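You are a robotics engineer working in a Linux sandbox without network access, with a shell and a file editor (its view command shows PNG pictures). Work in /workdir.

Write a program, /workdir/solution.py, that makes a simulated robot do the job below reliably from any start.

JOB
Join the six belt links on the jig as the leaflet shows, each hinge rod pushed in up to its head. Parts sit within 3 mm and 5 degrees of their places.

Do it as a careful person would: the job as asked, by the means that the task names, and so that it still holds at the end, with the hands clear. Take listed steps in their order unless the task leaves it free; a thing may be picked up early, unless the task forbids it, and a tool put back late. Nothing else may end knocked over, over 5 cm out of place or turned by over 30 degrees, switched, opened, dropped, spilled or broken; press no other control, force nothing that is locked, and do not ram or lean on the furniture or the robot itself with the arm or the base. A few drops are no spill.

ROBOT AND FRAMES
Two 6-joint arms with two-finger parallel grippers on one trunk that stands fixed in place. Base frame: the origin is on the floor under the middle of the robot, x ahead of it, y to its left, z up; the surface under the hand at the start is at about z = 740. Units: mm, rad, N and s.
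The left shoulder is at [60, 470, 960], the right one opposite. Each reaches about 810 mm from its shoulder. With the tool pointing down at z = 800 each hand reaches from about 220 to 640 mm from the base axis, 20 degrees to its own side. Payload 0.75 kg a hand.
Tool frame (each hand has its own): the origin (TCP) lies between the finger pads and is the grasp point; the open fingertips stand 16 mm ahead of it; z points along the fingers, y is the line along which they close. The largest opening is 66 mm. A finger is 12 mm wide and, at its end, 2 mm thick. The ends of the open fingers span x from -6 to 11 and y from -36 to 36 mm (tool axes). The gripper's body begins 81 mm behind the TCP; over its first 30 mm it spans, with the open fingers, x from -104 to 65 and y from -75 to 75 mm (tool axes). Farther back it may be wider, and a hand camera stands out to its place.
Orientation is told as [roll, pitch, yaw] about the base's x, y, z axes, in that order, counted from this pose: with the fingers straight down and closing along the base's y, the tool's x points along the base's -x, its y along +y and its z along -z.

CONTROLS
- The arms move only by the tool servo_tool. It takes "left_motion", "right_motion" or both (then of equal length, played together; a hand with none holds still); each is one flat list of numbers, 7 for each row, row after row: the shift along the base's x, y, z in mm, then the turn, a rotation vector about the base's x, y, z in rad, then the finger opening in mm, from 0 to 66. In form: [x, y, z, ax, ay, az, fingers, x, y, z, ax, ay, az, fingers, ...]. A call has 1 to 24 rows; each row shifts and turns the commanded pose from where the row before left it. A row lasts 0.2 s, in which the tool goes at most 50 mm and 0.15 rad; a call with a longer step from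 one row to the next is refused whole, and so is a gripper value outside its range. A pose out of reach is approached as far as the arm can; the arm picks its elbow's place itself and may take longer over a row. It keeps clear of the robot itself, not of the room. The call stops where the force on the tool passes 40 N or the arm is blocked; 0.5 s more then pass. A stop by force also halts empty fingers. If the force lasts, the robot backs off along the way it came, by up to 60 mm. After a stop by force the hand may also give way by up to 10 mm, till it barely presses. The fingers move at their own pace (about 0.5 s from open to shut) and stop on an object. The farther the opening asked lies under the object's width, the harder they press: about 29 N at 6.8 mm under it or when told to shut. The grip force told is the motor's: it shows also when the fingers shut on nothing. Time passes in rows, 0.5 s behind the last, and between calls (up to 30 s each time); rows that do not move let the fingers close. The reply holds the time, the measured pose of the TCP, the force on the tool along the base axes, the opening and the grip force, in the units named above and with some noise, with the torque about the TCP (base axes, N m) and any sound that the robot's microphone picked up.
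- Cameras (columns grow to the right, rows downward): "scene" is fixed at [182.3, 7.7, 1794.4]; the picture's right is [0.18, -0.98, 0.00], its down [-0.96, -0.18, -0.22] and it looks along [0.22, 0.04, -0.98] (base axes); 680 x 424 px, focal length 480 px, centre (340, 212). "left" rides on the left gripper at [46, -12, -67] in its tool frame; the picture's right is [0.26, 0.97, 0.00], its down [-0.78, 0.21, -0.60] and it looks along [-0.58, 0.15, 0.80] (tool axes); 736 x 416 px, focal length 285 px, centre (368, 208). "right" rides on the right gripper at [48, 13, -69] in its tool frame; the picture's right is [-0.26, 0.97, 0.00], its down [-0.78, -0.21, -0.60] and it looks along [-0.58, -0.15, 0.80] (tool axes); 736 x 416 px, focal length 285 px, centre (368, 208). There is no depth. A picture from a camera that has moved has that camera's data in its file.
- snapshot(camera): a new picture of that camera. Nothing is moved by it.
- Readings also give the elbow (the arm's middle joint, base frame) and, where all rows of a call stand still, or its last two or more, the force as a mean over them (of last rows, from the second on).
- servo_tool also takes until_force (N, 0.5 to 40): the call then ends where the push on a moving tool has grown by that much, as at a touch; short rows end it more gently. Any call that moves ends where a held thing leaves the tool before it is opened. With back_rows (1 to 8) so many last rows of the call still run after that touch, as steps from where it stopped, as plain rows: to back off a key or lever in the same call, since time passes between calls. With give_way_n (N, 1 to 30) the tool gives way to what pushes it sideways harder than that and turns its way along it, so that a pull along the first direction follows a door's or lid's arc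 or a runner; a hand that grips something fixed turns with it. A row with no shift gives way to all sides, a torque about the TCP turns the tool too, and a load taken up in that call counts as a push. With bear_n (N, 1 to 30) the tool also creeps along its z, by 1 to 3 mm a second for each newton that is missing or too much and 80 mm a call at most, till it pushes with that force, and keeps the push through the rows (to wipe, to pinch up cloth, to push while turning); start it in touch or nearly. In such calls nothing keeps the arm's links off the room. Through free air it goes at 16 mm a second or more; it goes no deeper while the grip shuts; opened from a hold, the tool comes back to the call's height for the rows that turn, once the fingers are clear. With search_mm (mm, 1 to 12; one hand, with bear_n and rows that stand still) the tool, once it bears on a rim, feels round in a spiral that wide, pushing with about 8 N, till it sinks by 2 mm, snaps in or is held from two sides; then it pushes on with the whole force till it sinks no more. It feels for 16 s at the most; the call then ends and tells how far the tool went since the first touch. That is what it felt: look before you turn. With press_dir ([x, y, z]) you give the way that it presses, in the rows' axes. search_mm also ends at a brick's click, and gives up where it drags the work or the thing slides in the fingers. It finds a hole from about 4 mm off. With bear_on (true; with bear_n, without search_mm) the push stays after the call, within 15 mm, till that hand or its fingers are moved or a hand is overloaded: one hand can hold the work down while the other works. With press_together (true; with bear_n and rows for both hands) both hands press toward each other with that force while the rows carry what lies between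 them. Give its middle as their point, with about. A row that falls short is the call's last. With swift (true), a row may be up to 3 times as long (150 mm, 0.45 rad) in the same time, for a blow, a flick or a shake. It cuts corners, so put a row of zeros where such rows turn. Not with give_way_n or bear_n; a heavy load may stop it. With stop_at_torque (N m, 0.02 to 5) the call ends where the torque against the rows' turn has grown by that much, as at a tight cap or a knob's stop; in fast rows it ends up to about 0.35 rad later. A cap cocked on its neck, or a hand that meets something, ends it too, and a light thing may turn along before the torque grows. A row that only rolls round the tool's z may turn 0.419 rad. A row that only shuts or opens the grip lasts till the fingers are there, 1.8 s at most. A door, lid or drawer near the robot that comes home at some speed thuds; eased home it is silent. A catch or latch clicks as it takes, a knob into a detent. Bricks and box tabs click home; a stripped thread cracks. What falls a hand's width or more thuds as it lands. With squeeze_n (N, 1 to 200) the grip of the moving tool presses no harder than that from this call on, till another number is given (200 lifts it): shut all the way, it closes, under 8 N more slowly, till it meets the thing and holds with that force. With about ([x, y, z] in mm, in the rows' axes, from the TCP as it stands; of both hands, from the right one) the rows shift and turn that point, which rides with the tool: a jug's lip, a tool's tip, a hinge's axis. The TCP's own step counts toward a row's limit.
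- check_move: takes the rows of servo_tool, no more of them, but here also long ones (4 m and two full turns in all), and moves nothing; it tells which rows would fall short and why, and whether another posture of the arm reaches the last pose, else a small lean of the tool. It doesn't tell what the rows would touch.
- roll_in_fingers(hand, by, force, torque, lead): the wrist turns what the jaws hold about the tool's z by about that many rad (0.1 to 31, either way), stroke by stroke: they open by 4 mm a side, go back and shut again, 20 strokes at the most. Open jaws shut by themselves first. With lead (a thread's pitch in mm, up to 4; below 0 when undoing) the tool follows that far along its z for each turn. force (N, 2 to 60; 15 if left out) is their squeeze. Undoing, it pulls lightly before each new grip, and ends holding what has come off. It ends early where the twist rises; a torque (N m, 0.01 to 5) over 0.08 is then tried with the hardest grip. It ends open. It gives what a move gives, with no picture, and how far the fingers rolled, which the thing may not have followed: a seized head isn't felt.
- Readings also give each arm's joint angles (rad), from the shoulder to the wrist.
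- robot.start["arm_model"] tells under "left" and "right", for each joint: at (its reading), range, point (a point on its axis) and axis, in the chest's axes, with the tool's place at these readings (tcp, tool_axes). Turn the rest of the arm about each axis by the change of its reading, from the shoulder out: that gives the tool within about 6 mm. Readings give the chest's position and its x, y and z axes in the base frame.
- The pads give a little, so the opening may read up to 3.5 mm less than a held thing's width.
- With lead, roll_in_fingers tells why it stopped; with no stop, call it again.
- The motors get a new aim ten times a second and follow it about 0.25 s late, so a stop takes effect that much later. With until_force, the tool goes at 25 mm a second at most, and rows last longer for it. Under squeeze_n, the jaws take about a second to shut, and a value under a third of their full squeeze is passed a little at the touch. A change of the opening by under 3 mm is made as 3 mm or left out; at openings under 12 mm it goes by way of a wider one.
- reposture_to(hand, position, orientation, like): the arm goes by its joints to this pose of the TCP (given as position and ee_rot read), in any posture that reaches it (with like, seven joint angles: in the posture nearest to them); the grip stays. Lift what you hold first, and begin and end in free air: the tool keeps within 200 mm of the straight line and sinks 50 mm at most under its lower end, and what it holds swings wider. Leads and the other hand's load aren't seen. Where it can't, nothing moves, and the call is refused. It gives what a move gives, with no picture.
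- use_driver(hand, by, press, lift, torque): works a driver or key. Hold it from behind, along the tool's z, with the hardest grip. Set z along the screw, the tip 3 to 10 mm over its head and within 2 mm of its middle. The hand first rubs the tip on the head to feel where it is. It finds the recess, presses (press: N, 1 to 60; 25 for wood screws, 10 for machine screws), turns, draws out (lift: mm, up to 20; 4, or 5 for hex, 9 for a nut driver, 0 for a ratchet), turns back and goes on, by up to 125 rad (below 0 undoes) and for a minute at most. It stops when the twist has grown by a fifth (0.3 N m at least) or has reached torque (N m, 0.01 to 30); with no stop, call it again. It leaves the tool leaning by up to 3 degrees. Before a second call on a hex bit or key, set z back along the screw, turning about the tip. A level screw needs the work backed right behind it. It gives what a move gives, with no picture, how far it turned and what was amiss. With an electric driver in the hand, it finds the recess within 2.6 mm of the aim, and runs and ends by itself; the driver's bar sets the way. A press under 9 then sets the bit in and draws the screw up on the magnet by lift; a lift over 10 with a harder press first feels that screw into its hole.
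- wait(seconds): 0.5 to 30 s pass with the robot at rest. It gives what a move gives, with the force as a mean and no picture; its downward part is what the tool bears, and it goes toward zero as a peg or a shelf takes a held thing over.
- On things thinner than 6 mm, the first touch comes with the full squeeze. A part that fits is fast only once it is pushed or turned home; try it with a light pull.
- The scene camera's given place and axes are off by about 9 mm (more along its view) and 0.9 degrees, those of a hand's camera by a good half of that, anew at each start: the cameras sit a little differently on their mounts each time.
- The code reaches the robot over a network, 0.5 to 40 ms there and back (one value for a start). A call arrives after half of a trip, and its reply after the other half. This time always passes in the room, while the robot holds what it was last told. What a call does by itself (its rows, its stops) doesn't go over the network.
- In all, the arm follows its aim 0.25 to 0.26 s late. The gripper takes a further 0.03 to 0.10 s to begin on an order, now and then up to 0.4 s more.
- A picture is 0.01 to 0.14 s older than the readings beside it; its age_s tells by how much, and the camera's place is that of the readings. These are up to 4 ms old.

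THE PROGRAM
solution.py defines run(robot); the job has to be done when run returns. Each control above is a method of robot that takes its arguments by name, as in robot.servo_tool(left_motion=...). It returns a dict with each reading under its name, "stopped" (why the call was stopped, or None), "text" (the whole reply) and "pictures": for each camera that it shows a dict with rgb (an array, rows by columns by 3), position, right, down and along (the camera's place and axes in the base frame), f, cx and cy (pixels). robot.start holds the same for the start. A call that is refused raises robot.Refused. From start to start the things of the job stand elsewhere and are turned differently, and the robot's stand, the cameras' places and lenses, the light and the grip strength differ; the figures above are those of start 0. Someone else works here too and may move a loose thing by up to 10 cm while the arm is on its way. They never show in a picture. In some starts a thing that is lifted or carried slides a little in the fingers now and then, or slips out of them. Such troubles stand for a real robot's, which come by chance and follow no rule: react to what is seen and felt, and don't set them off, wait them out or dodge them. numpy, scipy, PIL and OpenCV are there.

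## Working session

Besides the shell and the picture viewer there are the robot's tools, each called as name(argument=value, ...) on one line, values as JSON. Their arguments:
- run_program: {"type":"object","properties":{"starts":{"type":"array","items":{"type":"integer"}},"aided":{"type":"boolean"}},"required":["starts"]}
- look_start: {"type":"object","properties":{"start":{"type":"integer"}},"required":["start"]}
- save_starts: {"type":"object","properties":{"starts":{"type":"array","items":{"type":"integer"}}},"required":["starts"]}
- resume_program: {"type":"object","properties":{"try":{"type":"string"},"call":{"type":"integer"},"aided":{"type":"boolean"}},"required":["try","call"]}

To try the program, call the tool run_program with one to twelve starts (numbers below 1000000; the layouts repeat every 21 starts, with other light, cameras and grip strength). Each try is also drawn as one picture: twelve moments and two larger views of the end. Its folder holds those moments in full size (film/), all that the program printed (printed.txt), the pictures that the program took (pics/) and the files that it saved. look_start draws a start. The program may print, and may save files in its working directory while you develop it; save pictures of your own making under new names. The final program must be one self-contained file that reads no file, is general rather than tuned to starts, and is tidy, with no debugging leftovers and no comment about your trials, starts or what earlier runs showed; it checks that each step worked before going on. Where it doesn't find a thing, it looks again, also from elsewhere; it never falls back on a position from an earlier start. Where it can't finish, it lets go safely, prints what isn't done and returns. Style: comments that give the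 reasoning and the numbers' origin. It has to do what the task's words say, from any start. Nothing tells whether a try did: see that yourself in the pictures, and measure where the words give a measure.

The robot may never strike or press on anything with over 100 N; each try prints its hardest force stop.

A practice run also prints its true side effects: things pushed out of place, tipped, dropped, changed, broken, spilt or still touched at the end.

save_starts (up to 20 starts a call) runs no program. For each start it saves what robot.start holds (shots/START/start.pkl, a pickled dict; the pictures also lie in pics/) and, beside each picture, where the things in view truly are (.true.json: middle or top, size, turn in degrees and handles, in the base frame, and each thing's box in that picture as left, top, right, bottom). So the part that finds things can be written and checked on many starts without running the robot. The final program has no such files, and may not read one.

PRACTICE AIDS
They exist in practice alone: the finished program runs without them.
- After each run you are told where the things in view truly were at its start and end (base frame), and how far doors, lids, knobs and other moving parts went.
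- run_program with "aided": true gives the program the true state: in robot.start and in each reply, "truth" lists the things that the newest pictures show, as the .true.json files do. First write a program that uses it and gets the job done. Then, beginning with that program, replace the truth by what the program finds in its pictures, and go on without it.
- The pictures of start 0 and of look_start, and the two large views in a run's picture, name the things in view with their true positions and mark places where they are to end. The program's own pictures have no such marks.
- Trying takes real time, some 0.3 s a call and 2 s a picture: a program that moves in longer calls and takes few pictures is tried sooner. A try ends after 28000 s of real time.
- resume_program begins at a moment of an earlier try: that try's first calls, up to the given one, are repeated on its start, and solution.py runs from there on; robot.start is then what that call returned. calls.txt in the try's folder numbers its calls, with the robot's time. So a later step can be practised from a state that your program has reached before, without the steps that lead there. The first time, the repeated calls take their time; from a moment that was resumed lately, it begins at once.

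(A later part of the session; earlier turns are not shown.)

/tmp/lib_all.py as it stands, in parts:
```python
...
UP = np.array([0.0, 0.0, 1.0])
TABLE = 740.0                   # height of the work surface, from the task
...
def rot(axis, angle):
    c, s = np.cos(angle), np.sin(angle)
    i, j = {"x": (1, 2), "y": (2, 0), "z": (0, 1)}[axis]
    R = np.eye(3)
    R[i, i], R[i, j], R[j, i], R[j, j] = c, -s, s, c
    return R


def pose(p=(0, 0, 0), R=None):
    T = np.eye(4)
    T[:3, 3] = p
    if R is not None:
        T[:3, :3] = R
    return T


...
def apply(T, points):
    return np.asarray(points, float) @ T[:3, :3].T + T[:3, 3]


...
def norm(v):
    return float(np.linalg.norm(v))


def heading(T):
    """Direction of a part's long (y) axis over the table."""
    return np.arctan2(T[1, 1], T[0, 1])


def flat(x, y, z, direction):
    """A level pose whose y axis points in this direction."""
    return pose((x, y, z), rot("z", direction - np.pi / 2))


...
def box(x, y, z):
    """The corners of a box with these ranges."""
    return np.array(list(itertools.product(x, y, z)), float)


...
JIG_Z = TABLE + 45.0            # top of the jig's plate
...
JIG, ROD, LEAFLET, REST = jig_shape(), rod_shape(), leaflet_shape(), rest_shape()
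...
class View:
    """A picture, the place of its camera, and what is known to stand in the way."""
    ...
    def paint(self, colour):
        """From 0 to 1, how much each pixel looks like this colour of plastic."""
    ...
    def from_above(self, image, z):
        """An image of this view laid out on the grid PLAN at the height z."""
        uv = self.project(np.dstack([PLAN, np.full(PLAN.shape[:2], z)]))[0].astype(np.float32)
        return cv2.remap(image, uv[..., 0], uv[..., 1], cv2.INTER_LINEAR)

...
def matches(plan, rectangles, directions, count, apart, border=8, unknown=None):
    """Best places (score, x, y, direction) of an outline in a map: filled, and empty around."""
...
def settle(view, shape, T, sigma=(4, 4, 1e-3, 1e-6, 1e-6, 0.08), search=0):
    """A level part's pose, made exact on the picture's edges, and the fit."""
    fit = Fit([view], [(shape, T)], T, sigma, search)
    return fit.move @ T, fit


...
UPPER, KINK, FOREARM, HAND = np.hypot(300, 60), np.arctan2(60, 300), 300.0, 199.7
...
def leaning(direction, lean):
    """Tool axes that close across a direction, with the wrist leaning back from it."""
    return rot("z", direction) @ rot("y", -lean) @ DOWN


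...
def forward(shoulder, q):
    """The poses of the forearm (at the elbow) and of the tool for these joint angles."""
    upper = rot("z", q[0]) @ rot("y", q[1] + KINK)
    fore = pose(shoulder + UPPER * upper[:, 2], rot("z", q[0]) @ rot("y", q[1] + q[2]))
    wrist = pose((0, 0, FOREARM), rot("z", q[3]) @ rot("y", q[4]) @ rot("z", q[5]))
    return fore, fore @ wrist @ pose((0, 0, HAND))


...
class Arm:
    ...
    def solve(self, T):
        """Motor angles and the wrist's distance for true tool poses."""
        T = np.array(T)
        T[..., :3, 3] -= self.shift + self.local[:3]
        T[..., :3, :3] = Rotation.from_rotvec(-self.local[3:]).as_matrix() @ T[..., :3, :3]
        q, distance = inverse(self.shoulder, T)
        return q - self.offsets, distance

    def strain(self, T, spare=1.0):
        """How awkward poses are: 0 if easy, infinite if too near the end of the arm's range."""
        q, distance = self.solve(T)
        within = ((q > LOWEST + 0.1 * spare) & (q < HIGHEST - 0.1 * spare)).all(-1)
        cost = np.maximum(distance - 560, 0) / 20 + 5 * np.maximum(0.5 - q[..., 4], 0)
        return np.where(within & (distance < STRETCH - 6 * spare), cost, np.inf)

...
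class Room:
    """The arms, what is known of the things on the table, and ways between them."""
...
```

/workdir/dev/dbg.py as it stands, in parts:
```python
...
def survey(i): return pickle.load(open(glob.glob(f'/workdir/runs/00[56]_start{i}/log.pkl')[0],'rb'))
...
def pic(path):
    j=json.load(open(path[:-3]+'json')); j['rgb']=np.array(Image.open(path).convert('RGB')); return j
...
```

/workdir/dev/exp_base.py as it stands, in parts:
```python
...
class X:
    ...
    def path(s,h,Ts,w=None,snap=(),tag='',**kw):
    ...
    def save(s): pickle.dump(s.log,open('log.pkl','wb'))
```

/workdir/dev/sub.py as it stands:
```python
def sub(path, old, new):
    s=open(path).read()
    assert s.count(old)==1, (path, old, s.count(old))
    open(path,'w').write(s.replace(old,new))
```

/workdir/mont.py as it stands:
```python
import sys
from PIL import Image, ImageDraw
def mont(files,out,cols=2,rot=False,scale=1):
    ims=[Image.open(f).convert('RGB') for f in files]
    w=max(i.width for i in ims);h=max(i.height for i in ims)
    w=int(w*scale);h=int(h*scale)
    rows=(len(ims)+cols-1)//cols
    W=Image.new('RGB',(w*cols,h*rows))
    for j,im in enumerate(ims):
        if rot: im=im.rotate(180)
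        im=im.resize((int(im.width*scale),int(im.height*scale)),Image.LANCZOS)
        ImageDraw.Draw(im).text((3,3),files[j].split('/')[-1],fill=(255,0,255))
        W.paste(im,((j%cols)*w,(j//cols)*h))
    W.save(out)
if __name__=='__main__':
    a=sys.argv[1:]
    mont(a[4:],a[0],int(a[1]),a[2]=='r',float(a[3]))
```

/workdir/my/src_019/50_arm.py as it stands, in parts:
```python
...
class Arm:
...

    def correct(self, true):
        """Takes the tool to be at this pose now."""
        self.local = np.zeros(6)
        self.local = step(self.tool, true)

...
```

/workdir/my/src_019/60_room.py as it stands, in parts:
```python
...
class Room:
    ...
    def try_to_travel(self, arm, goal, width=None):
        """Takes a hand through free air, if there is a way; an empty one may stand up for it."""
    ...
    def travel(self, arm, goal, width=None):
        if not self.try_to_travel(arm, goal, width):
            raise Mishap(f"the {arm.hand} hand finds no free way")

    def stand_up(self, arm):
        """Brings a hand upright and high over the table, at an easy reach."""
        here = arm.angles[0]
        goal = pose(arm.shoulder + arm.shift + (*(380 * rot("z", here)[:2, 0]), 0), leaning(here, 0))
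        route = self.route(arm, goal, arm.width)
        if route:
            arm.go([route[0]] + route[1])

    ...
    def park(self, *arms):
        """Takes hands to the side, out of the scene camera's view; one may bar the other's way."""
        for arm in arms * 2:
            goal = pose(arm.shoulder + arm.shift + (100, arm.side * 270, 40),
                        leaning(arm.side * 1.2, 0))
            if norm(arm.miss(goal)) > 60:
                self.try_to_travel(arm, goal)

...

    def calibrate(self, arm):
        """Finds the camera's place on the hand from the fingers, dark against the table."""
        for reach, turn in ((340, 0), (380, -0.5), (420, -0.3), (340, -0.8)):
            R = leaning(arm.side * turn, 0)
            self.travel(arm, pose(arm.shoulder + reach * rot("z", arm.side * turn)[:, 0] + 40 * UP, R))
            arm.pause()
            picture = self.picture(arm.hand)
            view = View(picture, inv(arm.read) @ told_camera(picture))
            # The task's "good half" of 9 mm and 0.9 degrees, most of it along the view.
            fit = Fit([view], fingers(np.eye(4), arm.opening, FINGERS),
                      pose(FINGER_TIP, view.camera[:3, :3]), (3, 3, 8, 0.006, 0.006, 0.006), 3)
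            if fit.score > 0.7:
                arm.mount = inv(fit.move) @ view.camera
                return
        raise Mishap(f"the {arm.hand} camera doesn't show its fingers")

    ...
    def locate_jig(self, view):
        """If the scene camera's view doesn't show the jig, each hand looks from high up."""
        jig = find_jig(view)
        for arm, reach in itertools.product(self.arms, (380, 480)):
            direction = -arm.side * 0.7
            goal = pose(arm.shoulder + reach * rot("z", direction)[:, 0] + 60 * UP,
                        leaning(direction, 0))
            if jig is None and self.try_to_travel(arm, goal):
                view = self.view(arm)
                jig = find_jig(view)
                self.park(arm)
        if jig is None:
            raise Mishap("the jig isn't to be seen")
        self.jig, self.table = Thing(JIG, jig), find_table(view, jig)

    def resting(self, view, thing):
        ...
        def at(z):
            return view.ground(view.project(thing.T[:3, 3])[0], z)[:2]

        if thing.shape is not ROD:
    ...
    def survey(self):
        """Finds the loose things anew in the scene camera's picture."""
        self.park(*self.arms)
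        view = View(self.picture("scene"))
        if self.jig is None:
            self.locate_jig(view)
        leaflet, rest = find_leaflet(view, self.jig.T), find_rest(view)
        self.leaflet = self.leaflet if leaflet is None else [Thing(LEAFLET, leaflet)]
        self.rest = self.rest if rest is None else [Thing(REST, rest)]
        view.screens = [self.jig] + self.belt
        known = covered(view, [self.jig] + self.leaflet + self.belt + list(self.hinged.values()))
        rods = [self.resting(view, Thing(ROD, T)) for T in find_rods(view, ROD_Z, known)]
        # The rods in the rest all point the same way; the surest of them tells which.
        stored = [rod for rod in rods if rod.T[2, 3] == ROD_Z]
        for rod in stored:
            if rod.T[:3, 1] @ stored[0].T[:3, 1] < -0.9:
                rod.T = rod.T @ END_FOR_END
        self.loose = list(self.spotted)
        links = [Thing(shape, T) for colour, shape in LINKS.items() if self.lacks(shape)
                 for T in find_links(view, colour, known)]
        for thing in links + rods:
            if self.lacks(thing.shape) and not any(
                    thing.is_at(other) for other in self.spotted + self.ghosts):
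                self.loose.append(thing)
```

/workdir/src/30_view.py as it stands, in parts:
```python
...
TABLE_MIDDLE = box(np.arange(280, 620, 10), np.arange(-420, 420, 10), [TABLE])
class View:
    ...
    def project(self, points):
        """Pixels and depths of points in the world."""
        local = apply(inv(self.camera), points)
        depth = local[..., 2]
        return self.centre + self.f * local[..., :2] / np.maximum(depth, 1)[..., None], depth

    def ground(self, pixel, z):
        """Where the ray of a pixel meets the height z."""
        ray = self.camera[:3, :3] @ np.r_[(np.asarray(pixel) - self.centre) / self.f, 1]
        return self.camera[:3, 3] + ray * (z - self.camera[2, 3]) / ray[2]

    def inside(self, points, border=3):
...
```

View /workdir/my/a.png

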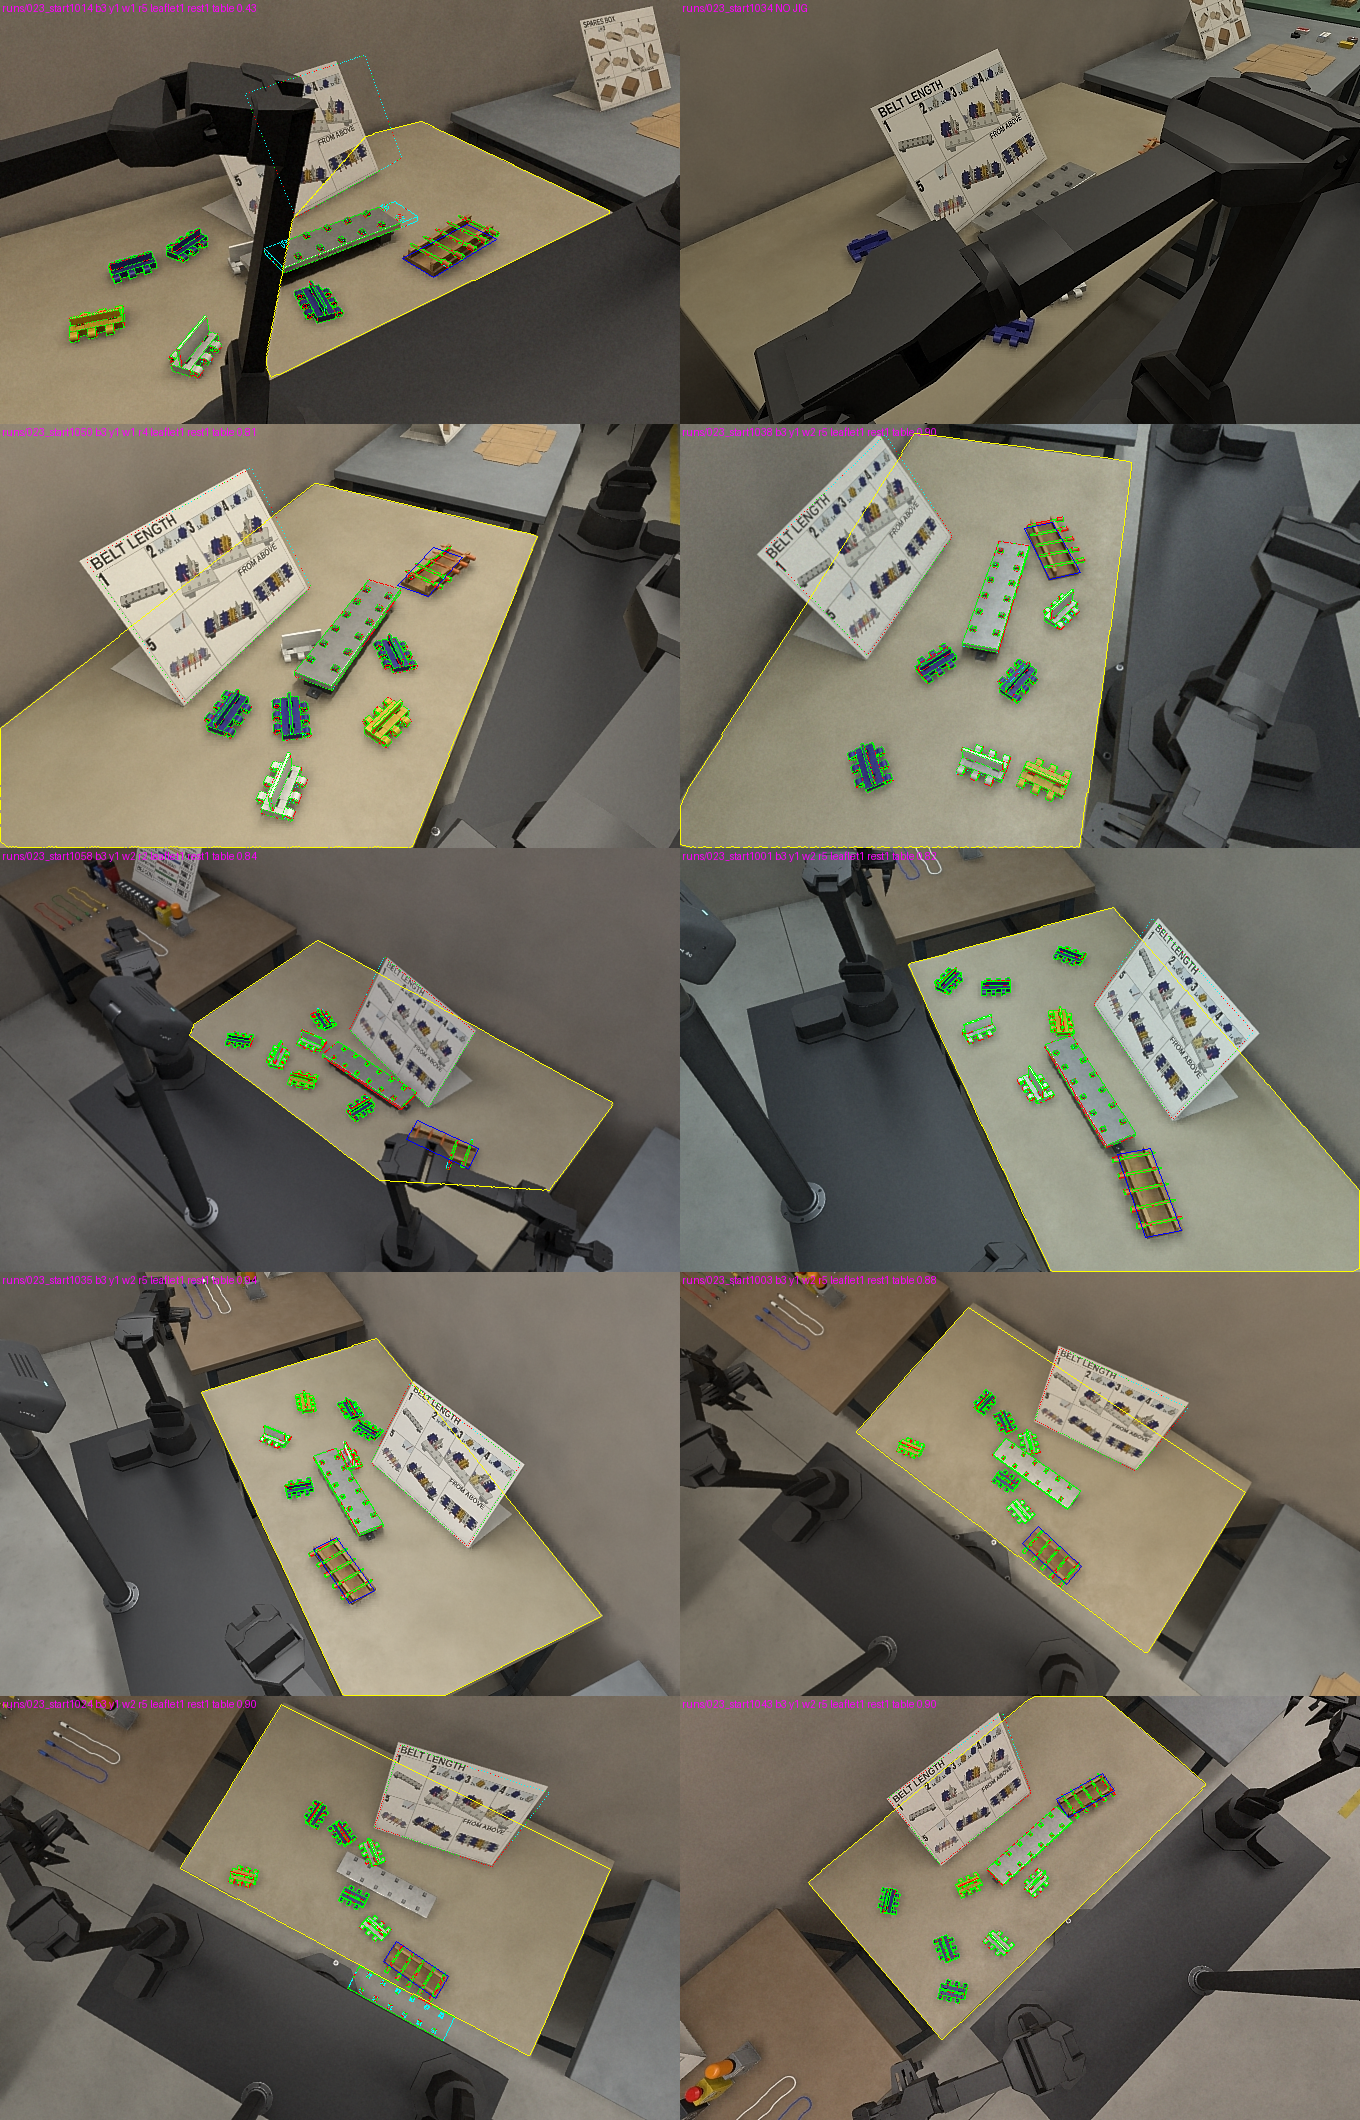

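```bash
cd /workdir && cat > /tmp/t.py <<'E'
import sys,os; sys.path.insert(0,'dev')
from dbg import *
seen=set(); ps=[]
for r in sorted(glob.glob('runs/0*_start*'))[::-1]:
    s=r.split('start')[1]
    if s in seen or int(r[5:8])<12: continue
    p=sorted(glob.glob(r+'/pics/*scene.png'))
    if len(p)>1 and not r.startswith(('runs/013','runs/015','runs/016','runs/018')): seen.add(s); ps.append(p[1])
open('my/parked.txt','w').write('\n'.join(ps))
for p in ps:
    view=View(pic(p))
    plan = view.from_above(view.paint("white"), JIG_Z)
    rough = matches(plan, [(0, 0, 164, 39)], np.radians(np.arange(-30, 31, 3)), 5, 100)
    out=''
    for score,x,y,a in rough:
        if score>0.15:
            T,fit=settle(view, JIG, flat(x, y, JIG_Z, a), (6, 6, 1e-3, 1e-6, 1e-6, 0.03), 1)
            out+=f' | {score:.2f} ({x:.0f},{y:.0f},{np.degrees(heading(T)):.0f}) {fit.score:.2f}'
    print(p.split('/')[1],out)
E
python /tmp/t.py
```

```text
023_start1058  | 0.66 (476,-34,1) 0.56 | 0.51 (466,110,4) 0.43 | 0.43 (560,-112,-12) 0.47 | 0.40 (580,-2,-10) 0.39 | 0.40 (876,-42,-12) 0.53
023_start1050  | 0.76 (488,76,0) 0.70 | 0.62 (162,-774,-2) 0.32 | 0.59 (680,230,-2) 0.48 | 0.58 (676,130,-3) 0.43 | 0.51 (488,-24,0) 0.54
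023_start1043  | 0.87 (480,62,0) 0.71 | 0.54 (480,162,0) 0.58 | 0.53 (482,-38,0) 0.65 | 0.44 (220,-478,0) 0.39 | 0.41 (658,166,-5) 0.46
023_start1038  | 0.77 (486,152,0) 0.67 | 0.54 (486,52,0) 0.54 | 0.52 (486,252,0) 0.53 | 0.51 (218,-504,-0) 0.37 | 0.51 (702,138,-6) 0.44
023_start1035  | 0.60 (486,124,0) 0.68 | 0.54 (698,-46,14) 0.56 | 0.50 (670,54,17) 0.46 | 0.46 (486,24,-0) 0.52 | 0.42 (486,224,0) 0.49
023_start1034 
023_start1024  | 0.79 (214,402,1) 0.33 | 0.78 (216,216,0) 0.36 | 0.76 (220,-272,0) 0.41 | 0.72 (220,-372,0) 0.40 | 0.72 (526,-54,1) 0.78
023_start1014  | 0.59 (676,-58,14) 0.43 | 0.50 (486,52,-0) 0.53 | 0.43 (264,-764,-0) 0.35 | 0.35 (862,-190,26) 0.40 | 0.34 (704,-154,15) 0.38
023_start1003  | 0.71 (538,-54,1) 0.81 | 0.70 (234,-450,-0) 0.38 | 0.68 (234,-340,2) 0.39 | 0.65 (228,370,1) 0.42 | 0.60 (230,270,1) 0.43
023_start1001  | 0.78 (466,64,1) 0.65 | 0.51 (464,164,1) 0.52 | 0.51 (640,58,-1) 0.53 | 0.50 (466,-36,1) 0.57 | 0.46 (636,166,5) 0.46
019_start52  | 0.85 (588,70,0) 0.75 | 0.52 (588,170,0) 0.53 | 0.52 (590,-30,0) 0.55 | 0.52 (276,80,0) 0.45 | 0.48 (276,-26,0) 0.44
019_start47  | 0.88 (570,72,-0) 0.66 | 0.56 (570,-28,-0) 0.51 | 0.51 (242,126,-0) 0.28 | 0.51 (242,-516,0) 0.24 | 0.49 (568,214,0) 0.46
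019_start38  | 0.86 (474,90,-0) 0.77 | 0.55 (474,-10,-0) 0.60 | 0.51 (474,190,-0) 0.54 | 0.47 (140,772,-3) 0.35 | 0.42 (676,-64,0) 0.42
019_start30  | 0.84 (480,192,0) 0.70 | 0.53 (480,92,0) 0.50 | 0.52 (480,292,0) 0.51 | 0.48 (692,160,-6) 0.44 | 0.46 (714,260,-8) 0.50
019_start28  | 0.83 (522,-66,1) 0.71 | 0.53 (738,-70,-4) 0.51 | 0.52 (520,34,1) 0.51 | 0.52 (522,-166,0) 0.49 | 0.49 (742,30,-3) 0.51
019_start27  | 0.71 (452,88,-1) 0.71 | 0.52 (452,-12,-1) 0.53 | 0.45 (632,18,10) 0.43 | 0.44 (454,188,-1) 0.52 | 0.43 (650,-82,16) 0.41
019_start25  | 0.83 (450,38,0) 0.70 | 0.53 (450,138,0) 0.56 | 0.52 (450,-62,0) 0.53 | 0.46 (634,-40,1) 0.49 | 0.46 (638,60,-3) 0.45
019_start24  | 0.79 (556,-46,0) 0.70 | 0.53 (748,8,-6) 0.52 | 0.50 (556,-146,-0) 0.47 | 0.50 (556,54,0) 0.54 | 0.49 (758,108,-2) 0.46
019_start23  | 0.89 (446,-6,-0) 0.65 | 0.57 (446,94,-0) 0.51 | 0.55 (446,-106,-0) 0.55 | 0.46 (636,6,-3) 0.51 | 0.44 (654,108,-3) 0.49
019_start22  | 0.80 (482,-32,1) 0.68 | 0.52 (144,798,1) 0.30 | 0.49 (482,-132,1) 0.54 | 0.49 (680,54,-0) 0.46 | 0.47 (482,68,1) 0.54
019_start21  | 0.87 (442,28,1) 0.62 | 0.59 (100,748,0) 0.39 | 0.52 (442,-72,1) 0.51 | 0.52 (442,128,0) 0.53 | 0.42 (622,64,-0) 0.43
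019_start20  | 0.85 (554,20,1) 0.76 | 0.75 (242,-338,1) 0.41 | 0.73 (244,-438,1) 0.42 | 0.72 (242,-238,1) 0.39 | 0.68 (240,-138,1) 0.39
017_start8  | 0.74 (480,-2,-1) 0.71 | 0.57 (482,98,-1) 0.59 | 0.48 (828,2,-27) 0.37 | 0.44 (128,-800,1) 0.30 | 0.43 (480,-102,-1) 0.55
017_start6  | 0.72 (472,84,-0) 0.69 | 0.51 (472,-16,-0) 0.45 | 0.50 (232,-776,-0) 0.28 | 0.46 (472,184,-0) 0.50 | 0.45 (650,28,10) 0.40
017_start37  | 0.64 (534,-50,-1) 0.67 | 0.49 (202,-408,-1) 0.52 | 0.47 (752,-184,10) 0.48 | 0.47 (204,-308,-1) 0.52 | 0.47 (742,-78,6) 0.49
017_start31  | 0.81 (588,78,-0) 0.75 | 0.54 (588,-22,-1) 0.55 | 0.53 (588,178,-0) 0.54 | 0.52 (250,10,-0) 0.28 | 0.49 (254,-252,0) 0.30
017_start26  | 0.84 (568,52,-1) 0.74 | 0.54 (568,-48,-1) 0.52 | 0.51 (238,92,-1) 0.38 | 0.48 (568,194,-1) 0.47 | 0.47 (238,-374,-1) 0.35
017_start18  | 0.75 (548,2,-0) 0.69 | 0.61 (178,790,1) 0.29 | 0.51 (548,-98,-0) 0.55 | 0.49 (180,690,1) 0.25 | 0.46 (750,2,2) 0.50
017_start17  | 0.71 (476,108,-0) 0.72 | 0.50 (168,798,-2) 0.43 | 0.50 (476,8,-0) 0.59 | 0.49 (474,208,-0) 0.57 | 0.44 (188,-476,3) 0.31
017_start15  | 0.87 (526,30,0) 0.72 | 0.80 (214,-258,0) 0.47 | 0.79 (216,-404,0) 0.48 | 0.79 (212,-102,0) 0.45 | 0.74 (208,350,0) 0.37
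017_start14  | 0.88 (474,88,0) 0.72 | 0.56 (474,-12,0) 0.58 | 0.54 (474,188,0) 0.52 | 0.48 (142,776,-0) 0.22 | 0.45 (642,98,0) 0.45
017_start13  | 0.77 (474,-52,-0) 0.72 | 0.50 (474,-152,-0) 0.48 | 0.46 (474,48,-0) 0.55 | 0.45 (660,4,-6) 0.54 | 0.44 (680,104,-8) 0.50
017_start12  | 0.82 (464,84,0) 0.71 | 0.63 (100,780,-1) 0.29 | 0.53 (464,184,0) 0.49 | 0.51 (464,-16,-0) 0.52 | 0.43 (650,30,-3) 0.40
017_start11  | 0.93 (390,48,0) 0.71 | 0.56 (390,-52,1) 0.56 | 0.56 (390,148,0) 0.55 | 0.43 (588,0,-6) 0.52 | 0.42 (570,-100,-6) 0.57
014_start7  | 0.88 (544,-80,-0) 0.78 | 0.69 (234,-408,-0) 0.40 | 0.65 (236,-308,-0) 0.41 | 0.61 (234,-508,1) 0.37 | 0.58 (236,-208,-0) 0.41
014_start5  | 0.85 (580,80,0) 0.73 | 0.58 (220,-430,0) 0.37 | 0.57 (212,-330,0) 0.37 | 0.54 (212,-230,0) 0.36 | 0.54 (206,-614,-3) 0.22
014_start2  | 0.75 (452,-4,-1) 0.69 | 0.52 (452,96,-1) 0.56 | 0.51 (450,-104,-1) 0.57 | 0.44 (646,8,-4) 0.52 | 0.44 (882,166,-20) 0.41
014_start19  | 0.86 (462,16,1) 0.72 | 0.53 (460,116,1) 0.52 | 0.53 (464,-84,1) 0.51 | 0.42 (648,8,-6) 0.43 | 0.40 (640,-94,1) 0.43
014_start10  | 0.78 (586,46,-1) 0.70 | 0.51 (586,146,-1) 0.53 | 0.50 (586,-54,-1) 0.48 | 0.48 (722,72,14) 0.56 | 0.47 (704,172,14) 0.60
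014_start1  | 0.80 (448,-26,-0) 0.74 | 0.52 (448,-126,-0) 0.54 | 0.48 (448,74,-0) 0.58 | 0.45 (646,58,-2) 0.50 | 0.43 (656,160,-4) 0.44
012_start9  | 0.83 (454,158,-0) 0.78 | 0.54 (454,58,-0) 0.58 | 0.52 (454,258,-0) 0.56 | 0.48 (170,-396,4) 0.28 | 0.44 (684,220,-12) 0.40
012_start3  | 0.94 (520,-40,1) 0.62 | 0.80 (216,-238,1) 0.41 | 0.78 (218,-422,1) 0.39 | 0.75 (212,252,1) 0.42 | 0.64 (216,-138,-0) 0.35
012_start16  | 0.85 (512,-48,1) 0.63 | 0.54 (204,-424,0) 0.51 | 0.52 (204,-310,0) 0.49 | 0.52 (512,-148,1) 0.47 | 0.49 (512,52,1) 0.49
012_start0  | 0.69 (496,48,-0) 0.63 | 0.48 (686,90,-3) 0.44 | 0.47 (496,-52,-1) 0.52 | 0.45 (496,156,-1) 0.53 | 0.43 (692,190,1) 0.42
```

```bash
cd /workdir && cat > /tmp/t.py <<'E'
import sys,os; sys.path.insert(0,'dev')
from dbg import *
class Fake: start=survey(0)[0]
room=Room(Fake)
def gap(arm,T,eye,rays):
    fore=forward(arm.shoulder,arm.solve(T)[0])[0]
    joints=np.array([arm.shoulder,fore[:3,3],apply(fore,(0,0,FOREARM)),T[:3,3]])
    balls=np.linspace(joints[:-1],joints[1:],10).reshape(-1,3)-eye
    along=np.maximum(rays@balls.T,0)
    return np.sqrt(np.maximum(((balls**2).sum(1)-along**2).min(-1),0))
G=box(np.arange(260,760,20),np.arange(-440,640,20),[TABLE])
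for d in sorted(glob.glob('shots/*')):
    eye=np.array(json.load(open(d+'/pics/000_scene.json'))['position']); rays=G-eye; rays/=np.linalg.norm(rays,axis=1)[:,None]
    for arm in room.arms:
        P=pose(arm.shoulder+(100,arm.side*270,40),leaning(arm.side*1.2,0))
        h=gap(arm,P,eye,rays)<70
        if h.mean()>0:
            res=[]
            for turn,reach in itertools.product((0.6,0,-0.5,-0.9),(260,360,460)):
                T=pose(arm.shoulder+reach*rot('z',arm.side*turn)[:,0]+60*UP,leaning(arm.side*turn,0))
                if np.isfinite(arm.strain(T)): res.append((round(float((h&(gap(arm,T,eye,rays)<70)).mean()),3),turn,reach))
            print(d,eye.round(),arm.hand,round(h.mean(),3),sorted(res)[:4])
E
python /tmp/t.py
```

```text
shots/1001 [ -10. -642. 1940.] right 0.003 [(0.0, -0.9, 260), (0.0, -0.9, 360), (0.0, -0.9, 460), (0.001, -0.5, 260)]
shots/1014 [-292.  592. 1396.] left 0.316 [(0.18, 0.6, 460), (0.237, 0, 460), (0.242, 0.6, 360), (0.252, -0.9, 460)]
shots/1019 [-127.  136. 2112.] left 0.001 [(0.0, -0.9, 460), (0.001, -0.9, 260), (0.001, -0.9, 360), (0.001, -0.5, 260)]
shots/1034 [ -31.  780. 1397.] left 0.984 [(0.355, -0.9, 260), (0.356, -0.9, 460), (0.359, -0.9, 360), (0.463, -0.5, 460)]
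shots/1035 [   5. -866. 2174.] right 0.001 [(0.0, -0.9, 260), (0.0, -0.9, 360), (0.0, -0.9, 460), (0.0, -0.5, 260)]
shots/1037 [ -92.  274. 2183.] left 0.002 [(0.0, -0.9, 460), (0.0, -0.5, 460), (0.001, -0.9, 260), (0.001, -0.9, 360)]
shots/1050 [ 165.  753. 1426.] left 0.036 [(0.0, -0.9, 260), (0.0, -0.9, 360), (0.0, -0.9, 460), (0.0, -0.5, 260)]
shots/1058 [-468. -763. 2240.] right 0.104 [(0.045, 0.6, 460), (0.061, -0.9, 460), (0.073, -0.9, 360), (0.076, 0, 460)]
```

```bash
cd /workdir && python - <<'E'
import sys; sys.path.insert(0,'dev')
from sub import sub
sub('src/30_view.py','''    def ground(self, pixel, z):
        """Where the ray of a pixel meets the height z."""
        ray = self.camera[:3, :3] @ np.r_[(np.asarray(pixel) - self.centre) / self.f, 1]
        return self.camera[:3, 3] + ray * (z - self.camera[2, 3]) / ray[2]
''','''    def rays(self):
        """A point on each pixel's line of sight."""
        uv = np.dstack(np.meshgrid(*map(np.arange, self.size))) - self.centre
        return apply(self.camera, np.dstack([uv, np.full(uv.shape[:2], self.f)]))

    def at_height(self, point, z):
        """Where the line of sight through a point meets the height z."""
        eye = self.camera[:3, 3]
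        return eye + (point - eye) * (z - eye[2]) / (point[2] - eye[2])
''')
sub('src/60_room.py','''            return view.ground(view.project(thing.T[:3, 3])[0], z)[:2]
''','''            return view.at_height(thing.T[:3, 3], z)[:2]
''')
sub('src/50_arm.py','''    def correct(self, true):
''','''    def stand(self, turn, reach, height):
        """An upright pose so far out from and over the shoulder, turned toward the arm's side."""
        R = leaning(self.side * turn, 0)
        return pose(self.shoulder + self.shift - reach * R[:, 0] + height * UP, R)

    def gaps(self, T, eye, points):
        """How far the lines of sight to these points would pass the arm's middle line."""
        fore = forward(self.shoulder, self.solve(T)[0])[0]
        joints = np.array([self.shoulder, *apply(fore, [(0, 0, 0), (0, 0, FOREARM)]), T[:3, 3]])
        line = np.linspace(joints[:-1], joints[1:], 10).reshape(-1, 3) - eye
        rays = (points - eye) / np.linalg.norm(points - eye, axis=-1, keepdims=True)
        return np.sqrt(np.abs((line ** 2).sum(1) - np.maximum(rays @ line.T, 0) ** 2).min(-1))

    def correct(self, true):
''')
sub('src/60_room.py','''        here = arm.angles[0]
        goal = pose(arm.shoulder + arm.shift + (*(380 * rot("z", here)[:2, 0]), 0), leaning(here, 0))
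        route = self.route(arm, goal, arm.width)
''','''        route = self.route(arm, arm.stand(arm.side * arm.angles[0], 380, 0), arm.width)
''')
sub('src/60_room.py','''            goal = pose(arm.shoulder + arm.shift + (100, arm.side * 270, 40),
                        leaning(arm.side * 1.2, 0))
''','''            goal = arm.stand(1.2, 290, 40)
''')
sub('src/60_room.py','''            R = leaning(arm.side * turn, 0)
            self.travel(arm, pose(arm.shoulder + reach * rot("z", arm.side * turn)[:, 0] + 40 * UP, R))
''','''            self.travel(arm, arm.stand(turn, reach, 40))
''')
sub('src/60_room.py','''            direction = -arm.side * 0.7
            goal = pose(arm.shoulder + reach * rot("z", direction)[:, 0] + 60 * UP,
                        leaning(direction, 0))
            if jig is None and self.try_to_travel(arm, goal):
''','''            if jig is None and self.try_to_travel(arm, arm.stand(-0.7, reach, 60)):
''')
sub('src/60_room.py','''    def calibrate(self, arm):
''','''    def overview(self):
        """The scene camera's view; what a parked arm hides is filled in with it elsewhere."""
        self.park(*self.arms)
        picture = self.picture("scene")
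        view, rgb = View(picture), picture["rgb"].copy()
        eye = view.camera[:3, 3]
        for arm in self.arms:
            # An arm's links reach up to 50 mm from their middle line.
            shown, hidden = [arm.tool], arm.gaps(arm.tool, eye, TABLE_MIDDLE) < 50
            stands = {T.tobytes(): arm.gaps(T, eye, TABLE_MIDDLE) < 50 for T in ()}
            stands = [arm.stand(turn, reach, 60)
                      for turn in (0.6, 0, -0.5, -0.9) for reach in (260, 360, 460)]
            for _ in range(2):
                goal = min(stands, key=lambda T: (arm.gaps(T, eye, TABLE_MIDDLE[hidden]) < 50).sum())
                freed = hidden & (arm.gaps(goal, eye, TABLE_MIDDLE) >= 50)
                if freed.mean() > 0.01 and self.try_to_travel(arm, goal):
                    before, now = (np.max([arm.gaps(T, eye, view.rays()) for T in poses], axis=0)
                                   for poses in (shown, [arm.tool]))
                    better = before < np.minimum(now, 130)
                    rgb[better] = self.picture("scene")["rgb"][better]
                    shown, hidden = shown + [arm.tool], hidden & ~freed
            self.park(arm)
        return View({**picture, "rgb": rgb})

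    def calibrate(self, arm):
''')
sub('src/60_room.py','''            stands = {T.tobytes(): arm.gaps(T, eye, TABLE_MIDDLE) < 50 for T in ()}
''','')
sub('src/60_room.py','''        self.park(*self.arms)
        view = View(self.picture("scene"))
        if self.jig is None:
''','''        view = self.overview()
        if self.jig is None:
''')
E
grep -n "ground(" src/*.py dev/hooks.py
cat > dev/exp_park.py <<'E'
def dev_run(robot):
    room = Room(robot)
    for arm in room.arms: room.calibrate(arm)
    v = room.overview()
    _Im.fromarray(v.rgb.astype('u1')).save('overview.png')
E
dev/build.sh dev/exp_park.py
```

```text
built
```

run_program(starts=[1014,1034,1058])

```text
start 1014: the program ran to its end; ended at 59 s after 20 calls; force stops 0; side effects: none; picture: runs/024_start1014/film.png
truly, at the start (base frame, mm): blue belt link middle [360.0, 200.0, 754.0], turned 78.0 degrees; white flight link middle [546.0, 243.0, 765.0], turned -9.0 degrees; blue belt link middle [665.0, 329.0, 754.0], turned 25.0 degrees; yellow marker link middle [527.0, 541.0, 754.0], turned -16.0 degrees; white flight link middle [369.0, 426.0, 765.0], turned 37.0 degrees; blue belt link middle [654.0, 444.0, 754.0], turned -3.0 degrees; hinge rod middle [339.0, -44.0, 769.0], turned -81.0 degrees; hinge rod middle [345.0, -84.0, 769.0], turned -81.0 degrees; hinge rod middle [351.0, -123.0, 769.0], turned -81.0 degrees; hinge rod middle [357.0, -163.0, 769.0], turned -81.0 degrees; hinge rod middle [363.0, -202.0, 769.0], turned -81.0 degrees; notched rod rest middle [360.0, -122.0, 755.0], turned -81.0 degrees
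truly, at the end (base frame, mm): blue belt link middle [360.0, 200.0, 754.0], turned 78.0 degrees; white flight link middle [546.0, 243.0, 765.0], turned -9.0 degrees; blue belt link middle [665.0, 329.0, 754.0], turned 25.0 degrees; yellow marker link middle [527.0, 541.0, 754.0], turned -16.0 degrees; white flight link middle [369.0, 426.0, 765.0], turned 37.0 degrees; blue belt link middle [654.0, 444.0, 754.0], turned -3.0 degrees; hinge rod middle [339.0, -44.0, 769.0], turned -81.0 degrees; hinge rod middle [345.0, -84.0, 769.0], turned -81.0 degrees; hinge rod middle [351.0, -123.0, 769.0], turned -81.0 degrees; hinge rod middle [357.0, -163.0, 769.0], turned -81.0 degrees; hinge rod middle [363.0, -202.0, 769.0], turned -81.0 degrees

start 1034: the program ran to its end; ended at 60 s after 20 calls; force stops 0; side effects: none; picture: runs/024_start1034/film.png
truly, at the start (base frame, mm): blue belt link middle [479.0, -19.0, 754.0], turned 102.0 degrees; white flight link middle [384.0, 222.0, 765.0], turned 152.0 degrees; blue belt link middle [391.0, 361.0, 754.0], turned 116.0 degrees; yellow marker link middle [509.0, 540.0, 754.0], turned 60.0 degrees; white flight link middle [559.0, 340.0, 765.0], turned 113.0 degrees; blue belt link middle [746.0, 387.0, 754.0], turned -14.0 degrees; hinge rod middle [470.0, -218.0, 769.0], turned -76.0 degrees; hinge rod middle [479.0, -257.0, 769.0], turned -76.0 degrees; hinge rod middle [489.0, -296.0, 769.0], turned -76.0 degrees; hinge rod middle [498.0, -335.0, 769.0], turned -76.0 degrees; hinge rod middle [507.0, -374.0, 769.0], turned -76.0 degrees; notched rod rest middle [498.0, -294.0, 755.0], turned -76.0 degrees
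truly, at the end (base frame, mm): white flight link middle [384.0, 222.0, 765.0], turned 152.0 degrees; blue belt link middle [391.0, 361.0, 754.0], turned 116.0 degrees; yellow marker link middle [509.0, 540.0, 754.0], turned 60.0 degrees; white flight link middle [559.0, 340.0, 765.0], turned 113.0 degrees; blue belt link middle [746.0, 387.0, 754.0], turned -14.0 degrees

start 1058: the program ran to its end; ended at 60 s after 20 calls; force stops 0; side effects: none; picture: runs/024_start1058/film.png
truly, at the start (base frame, mm): blue belt link middle [377.0, -47.0, 754.0], turned 78.0 degrees; white flight link middle [483.0, 267.0, 765.0], turned -169.0 degrees; blue belt link middle [321.0, 470.0, 754.0], turned -150.0 degrees; yellow marker link middle [339.0, 172.0, 754.0], turned 23.0 degrees; white flight link middle [355.0, 306.0, 765.0], turned 115.0 degrees; blue belt link middle [589.0, 313.0, 754.0], turned 161.0 degrees; hinge rod middle [392.0, -251.0, 769.0], turned -72.0 degrees; hinge rod middle [404.0, -289.0, 769.0], turned -72.0 degrees; hinge rod middle [417.0, -327.0, 769.0], turned -72.0 degrees; hinge rod middle [429.0, -365.0, 769.0], turned -72.0 degrees; hinge rod middle [441.0, -403.0, 769.0], turned -72.0 degrees; notched rod rest middle [426.0, -324.0, 755.0], turned -72.0 degrees; leaflet middle [661.0, -24.0, 873.0], turned -103.0 degrees
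truly, at the end (base frame, mm): blue belt link middle [377.0, -47.0, 754.0], turned 78.0 degrees; white flight link middle [483.0, 267.0, 765.0], turned -169.0 degrees; blue belt link middle [321.0, 470.0, 754.0], turned -150.0 degrees; yellow marker link middle [339.0, 172.0, 754.0], turned 23.0 degrees; white flight link middle [355.0, 306.0, 765.0], turned 115.0 degrees; blue belt link middle [589.0, 313.0, 754.0], turned 161.0 degrees; hinge rod middle [429.0, -365.0, 769.0], turned -72.0 degrees; hinge rod middle [441.0, -403.0, 769.0], turned -72.0 degrees
```

```bash
cd /workdir && python mont.py my/a.png 2 n 1 runs/024_start1014/overview.png runs/024_start1034/overview.png runs/024_start1058/overview.png
```

```text
(no output)
```

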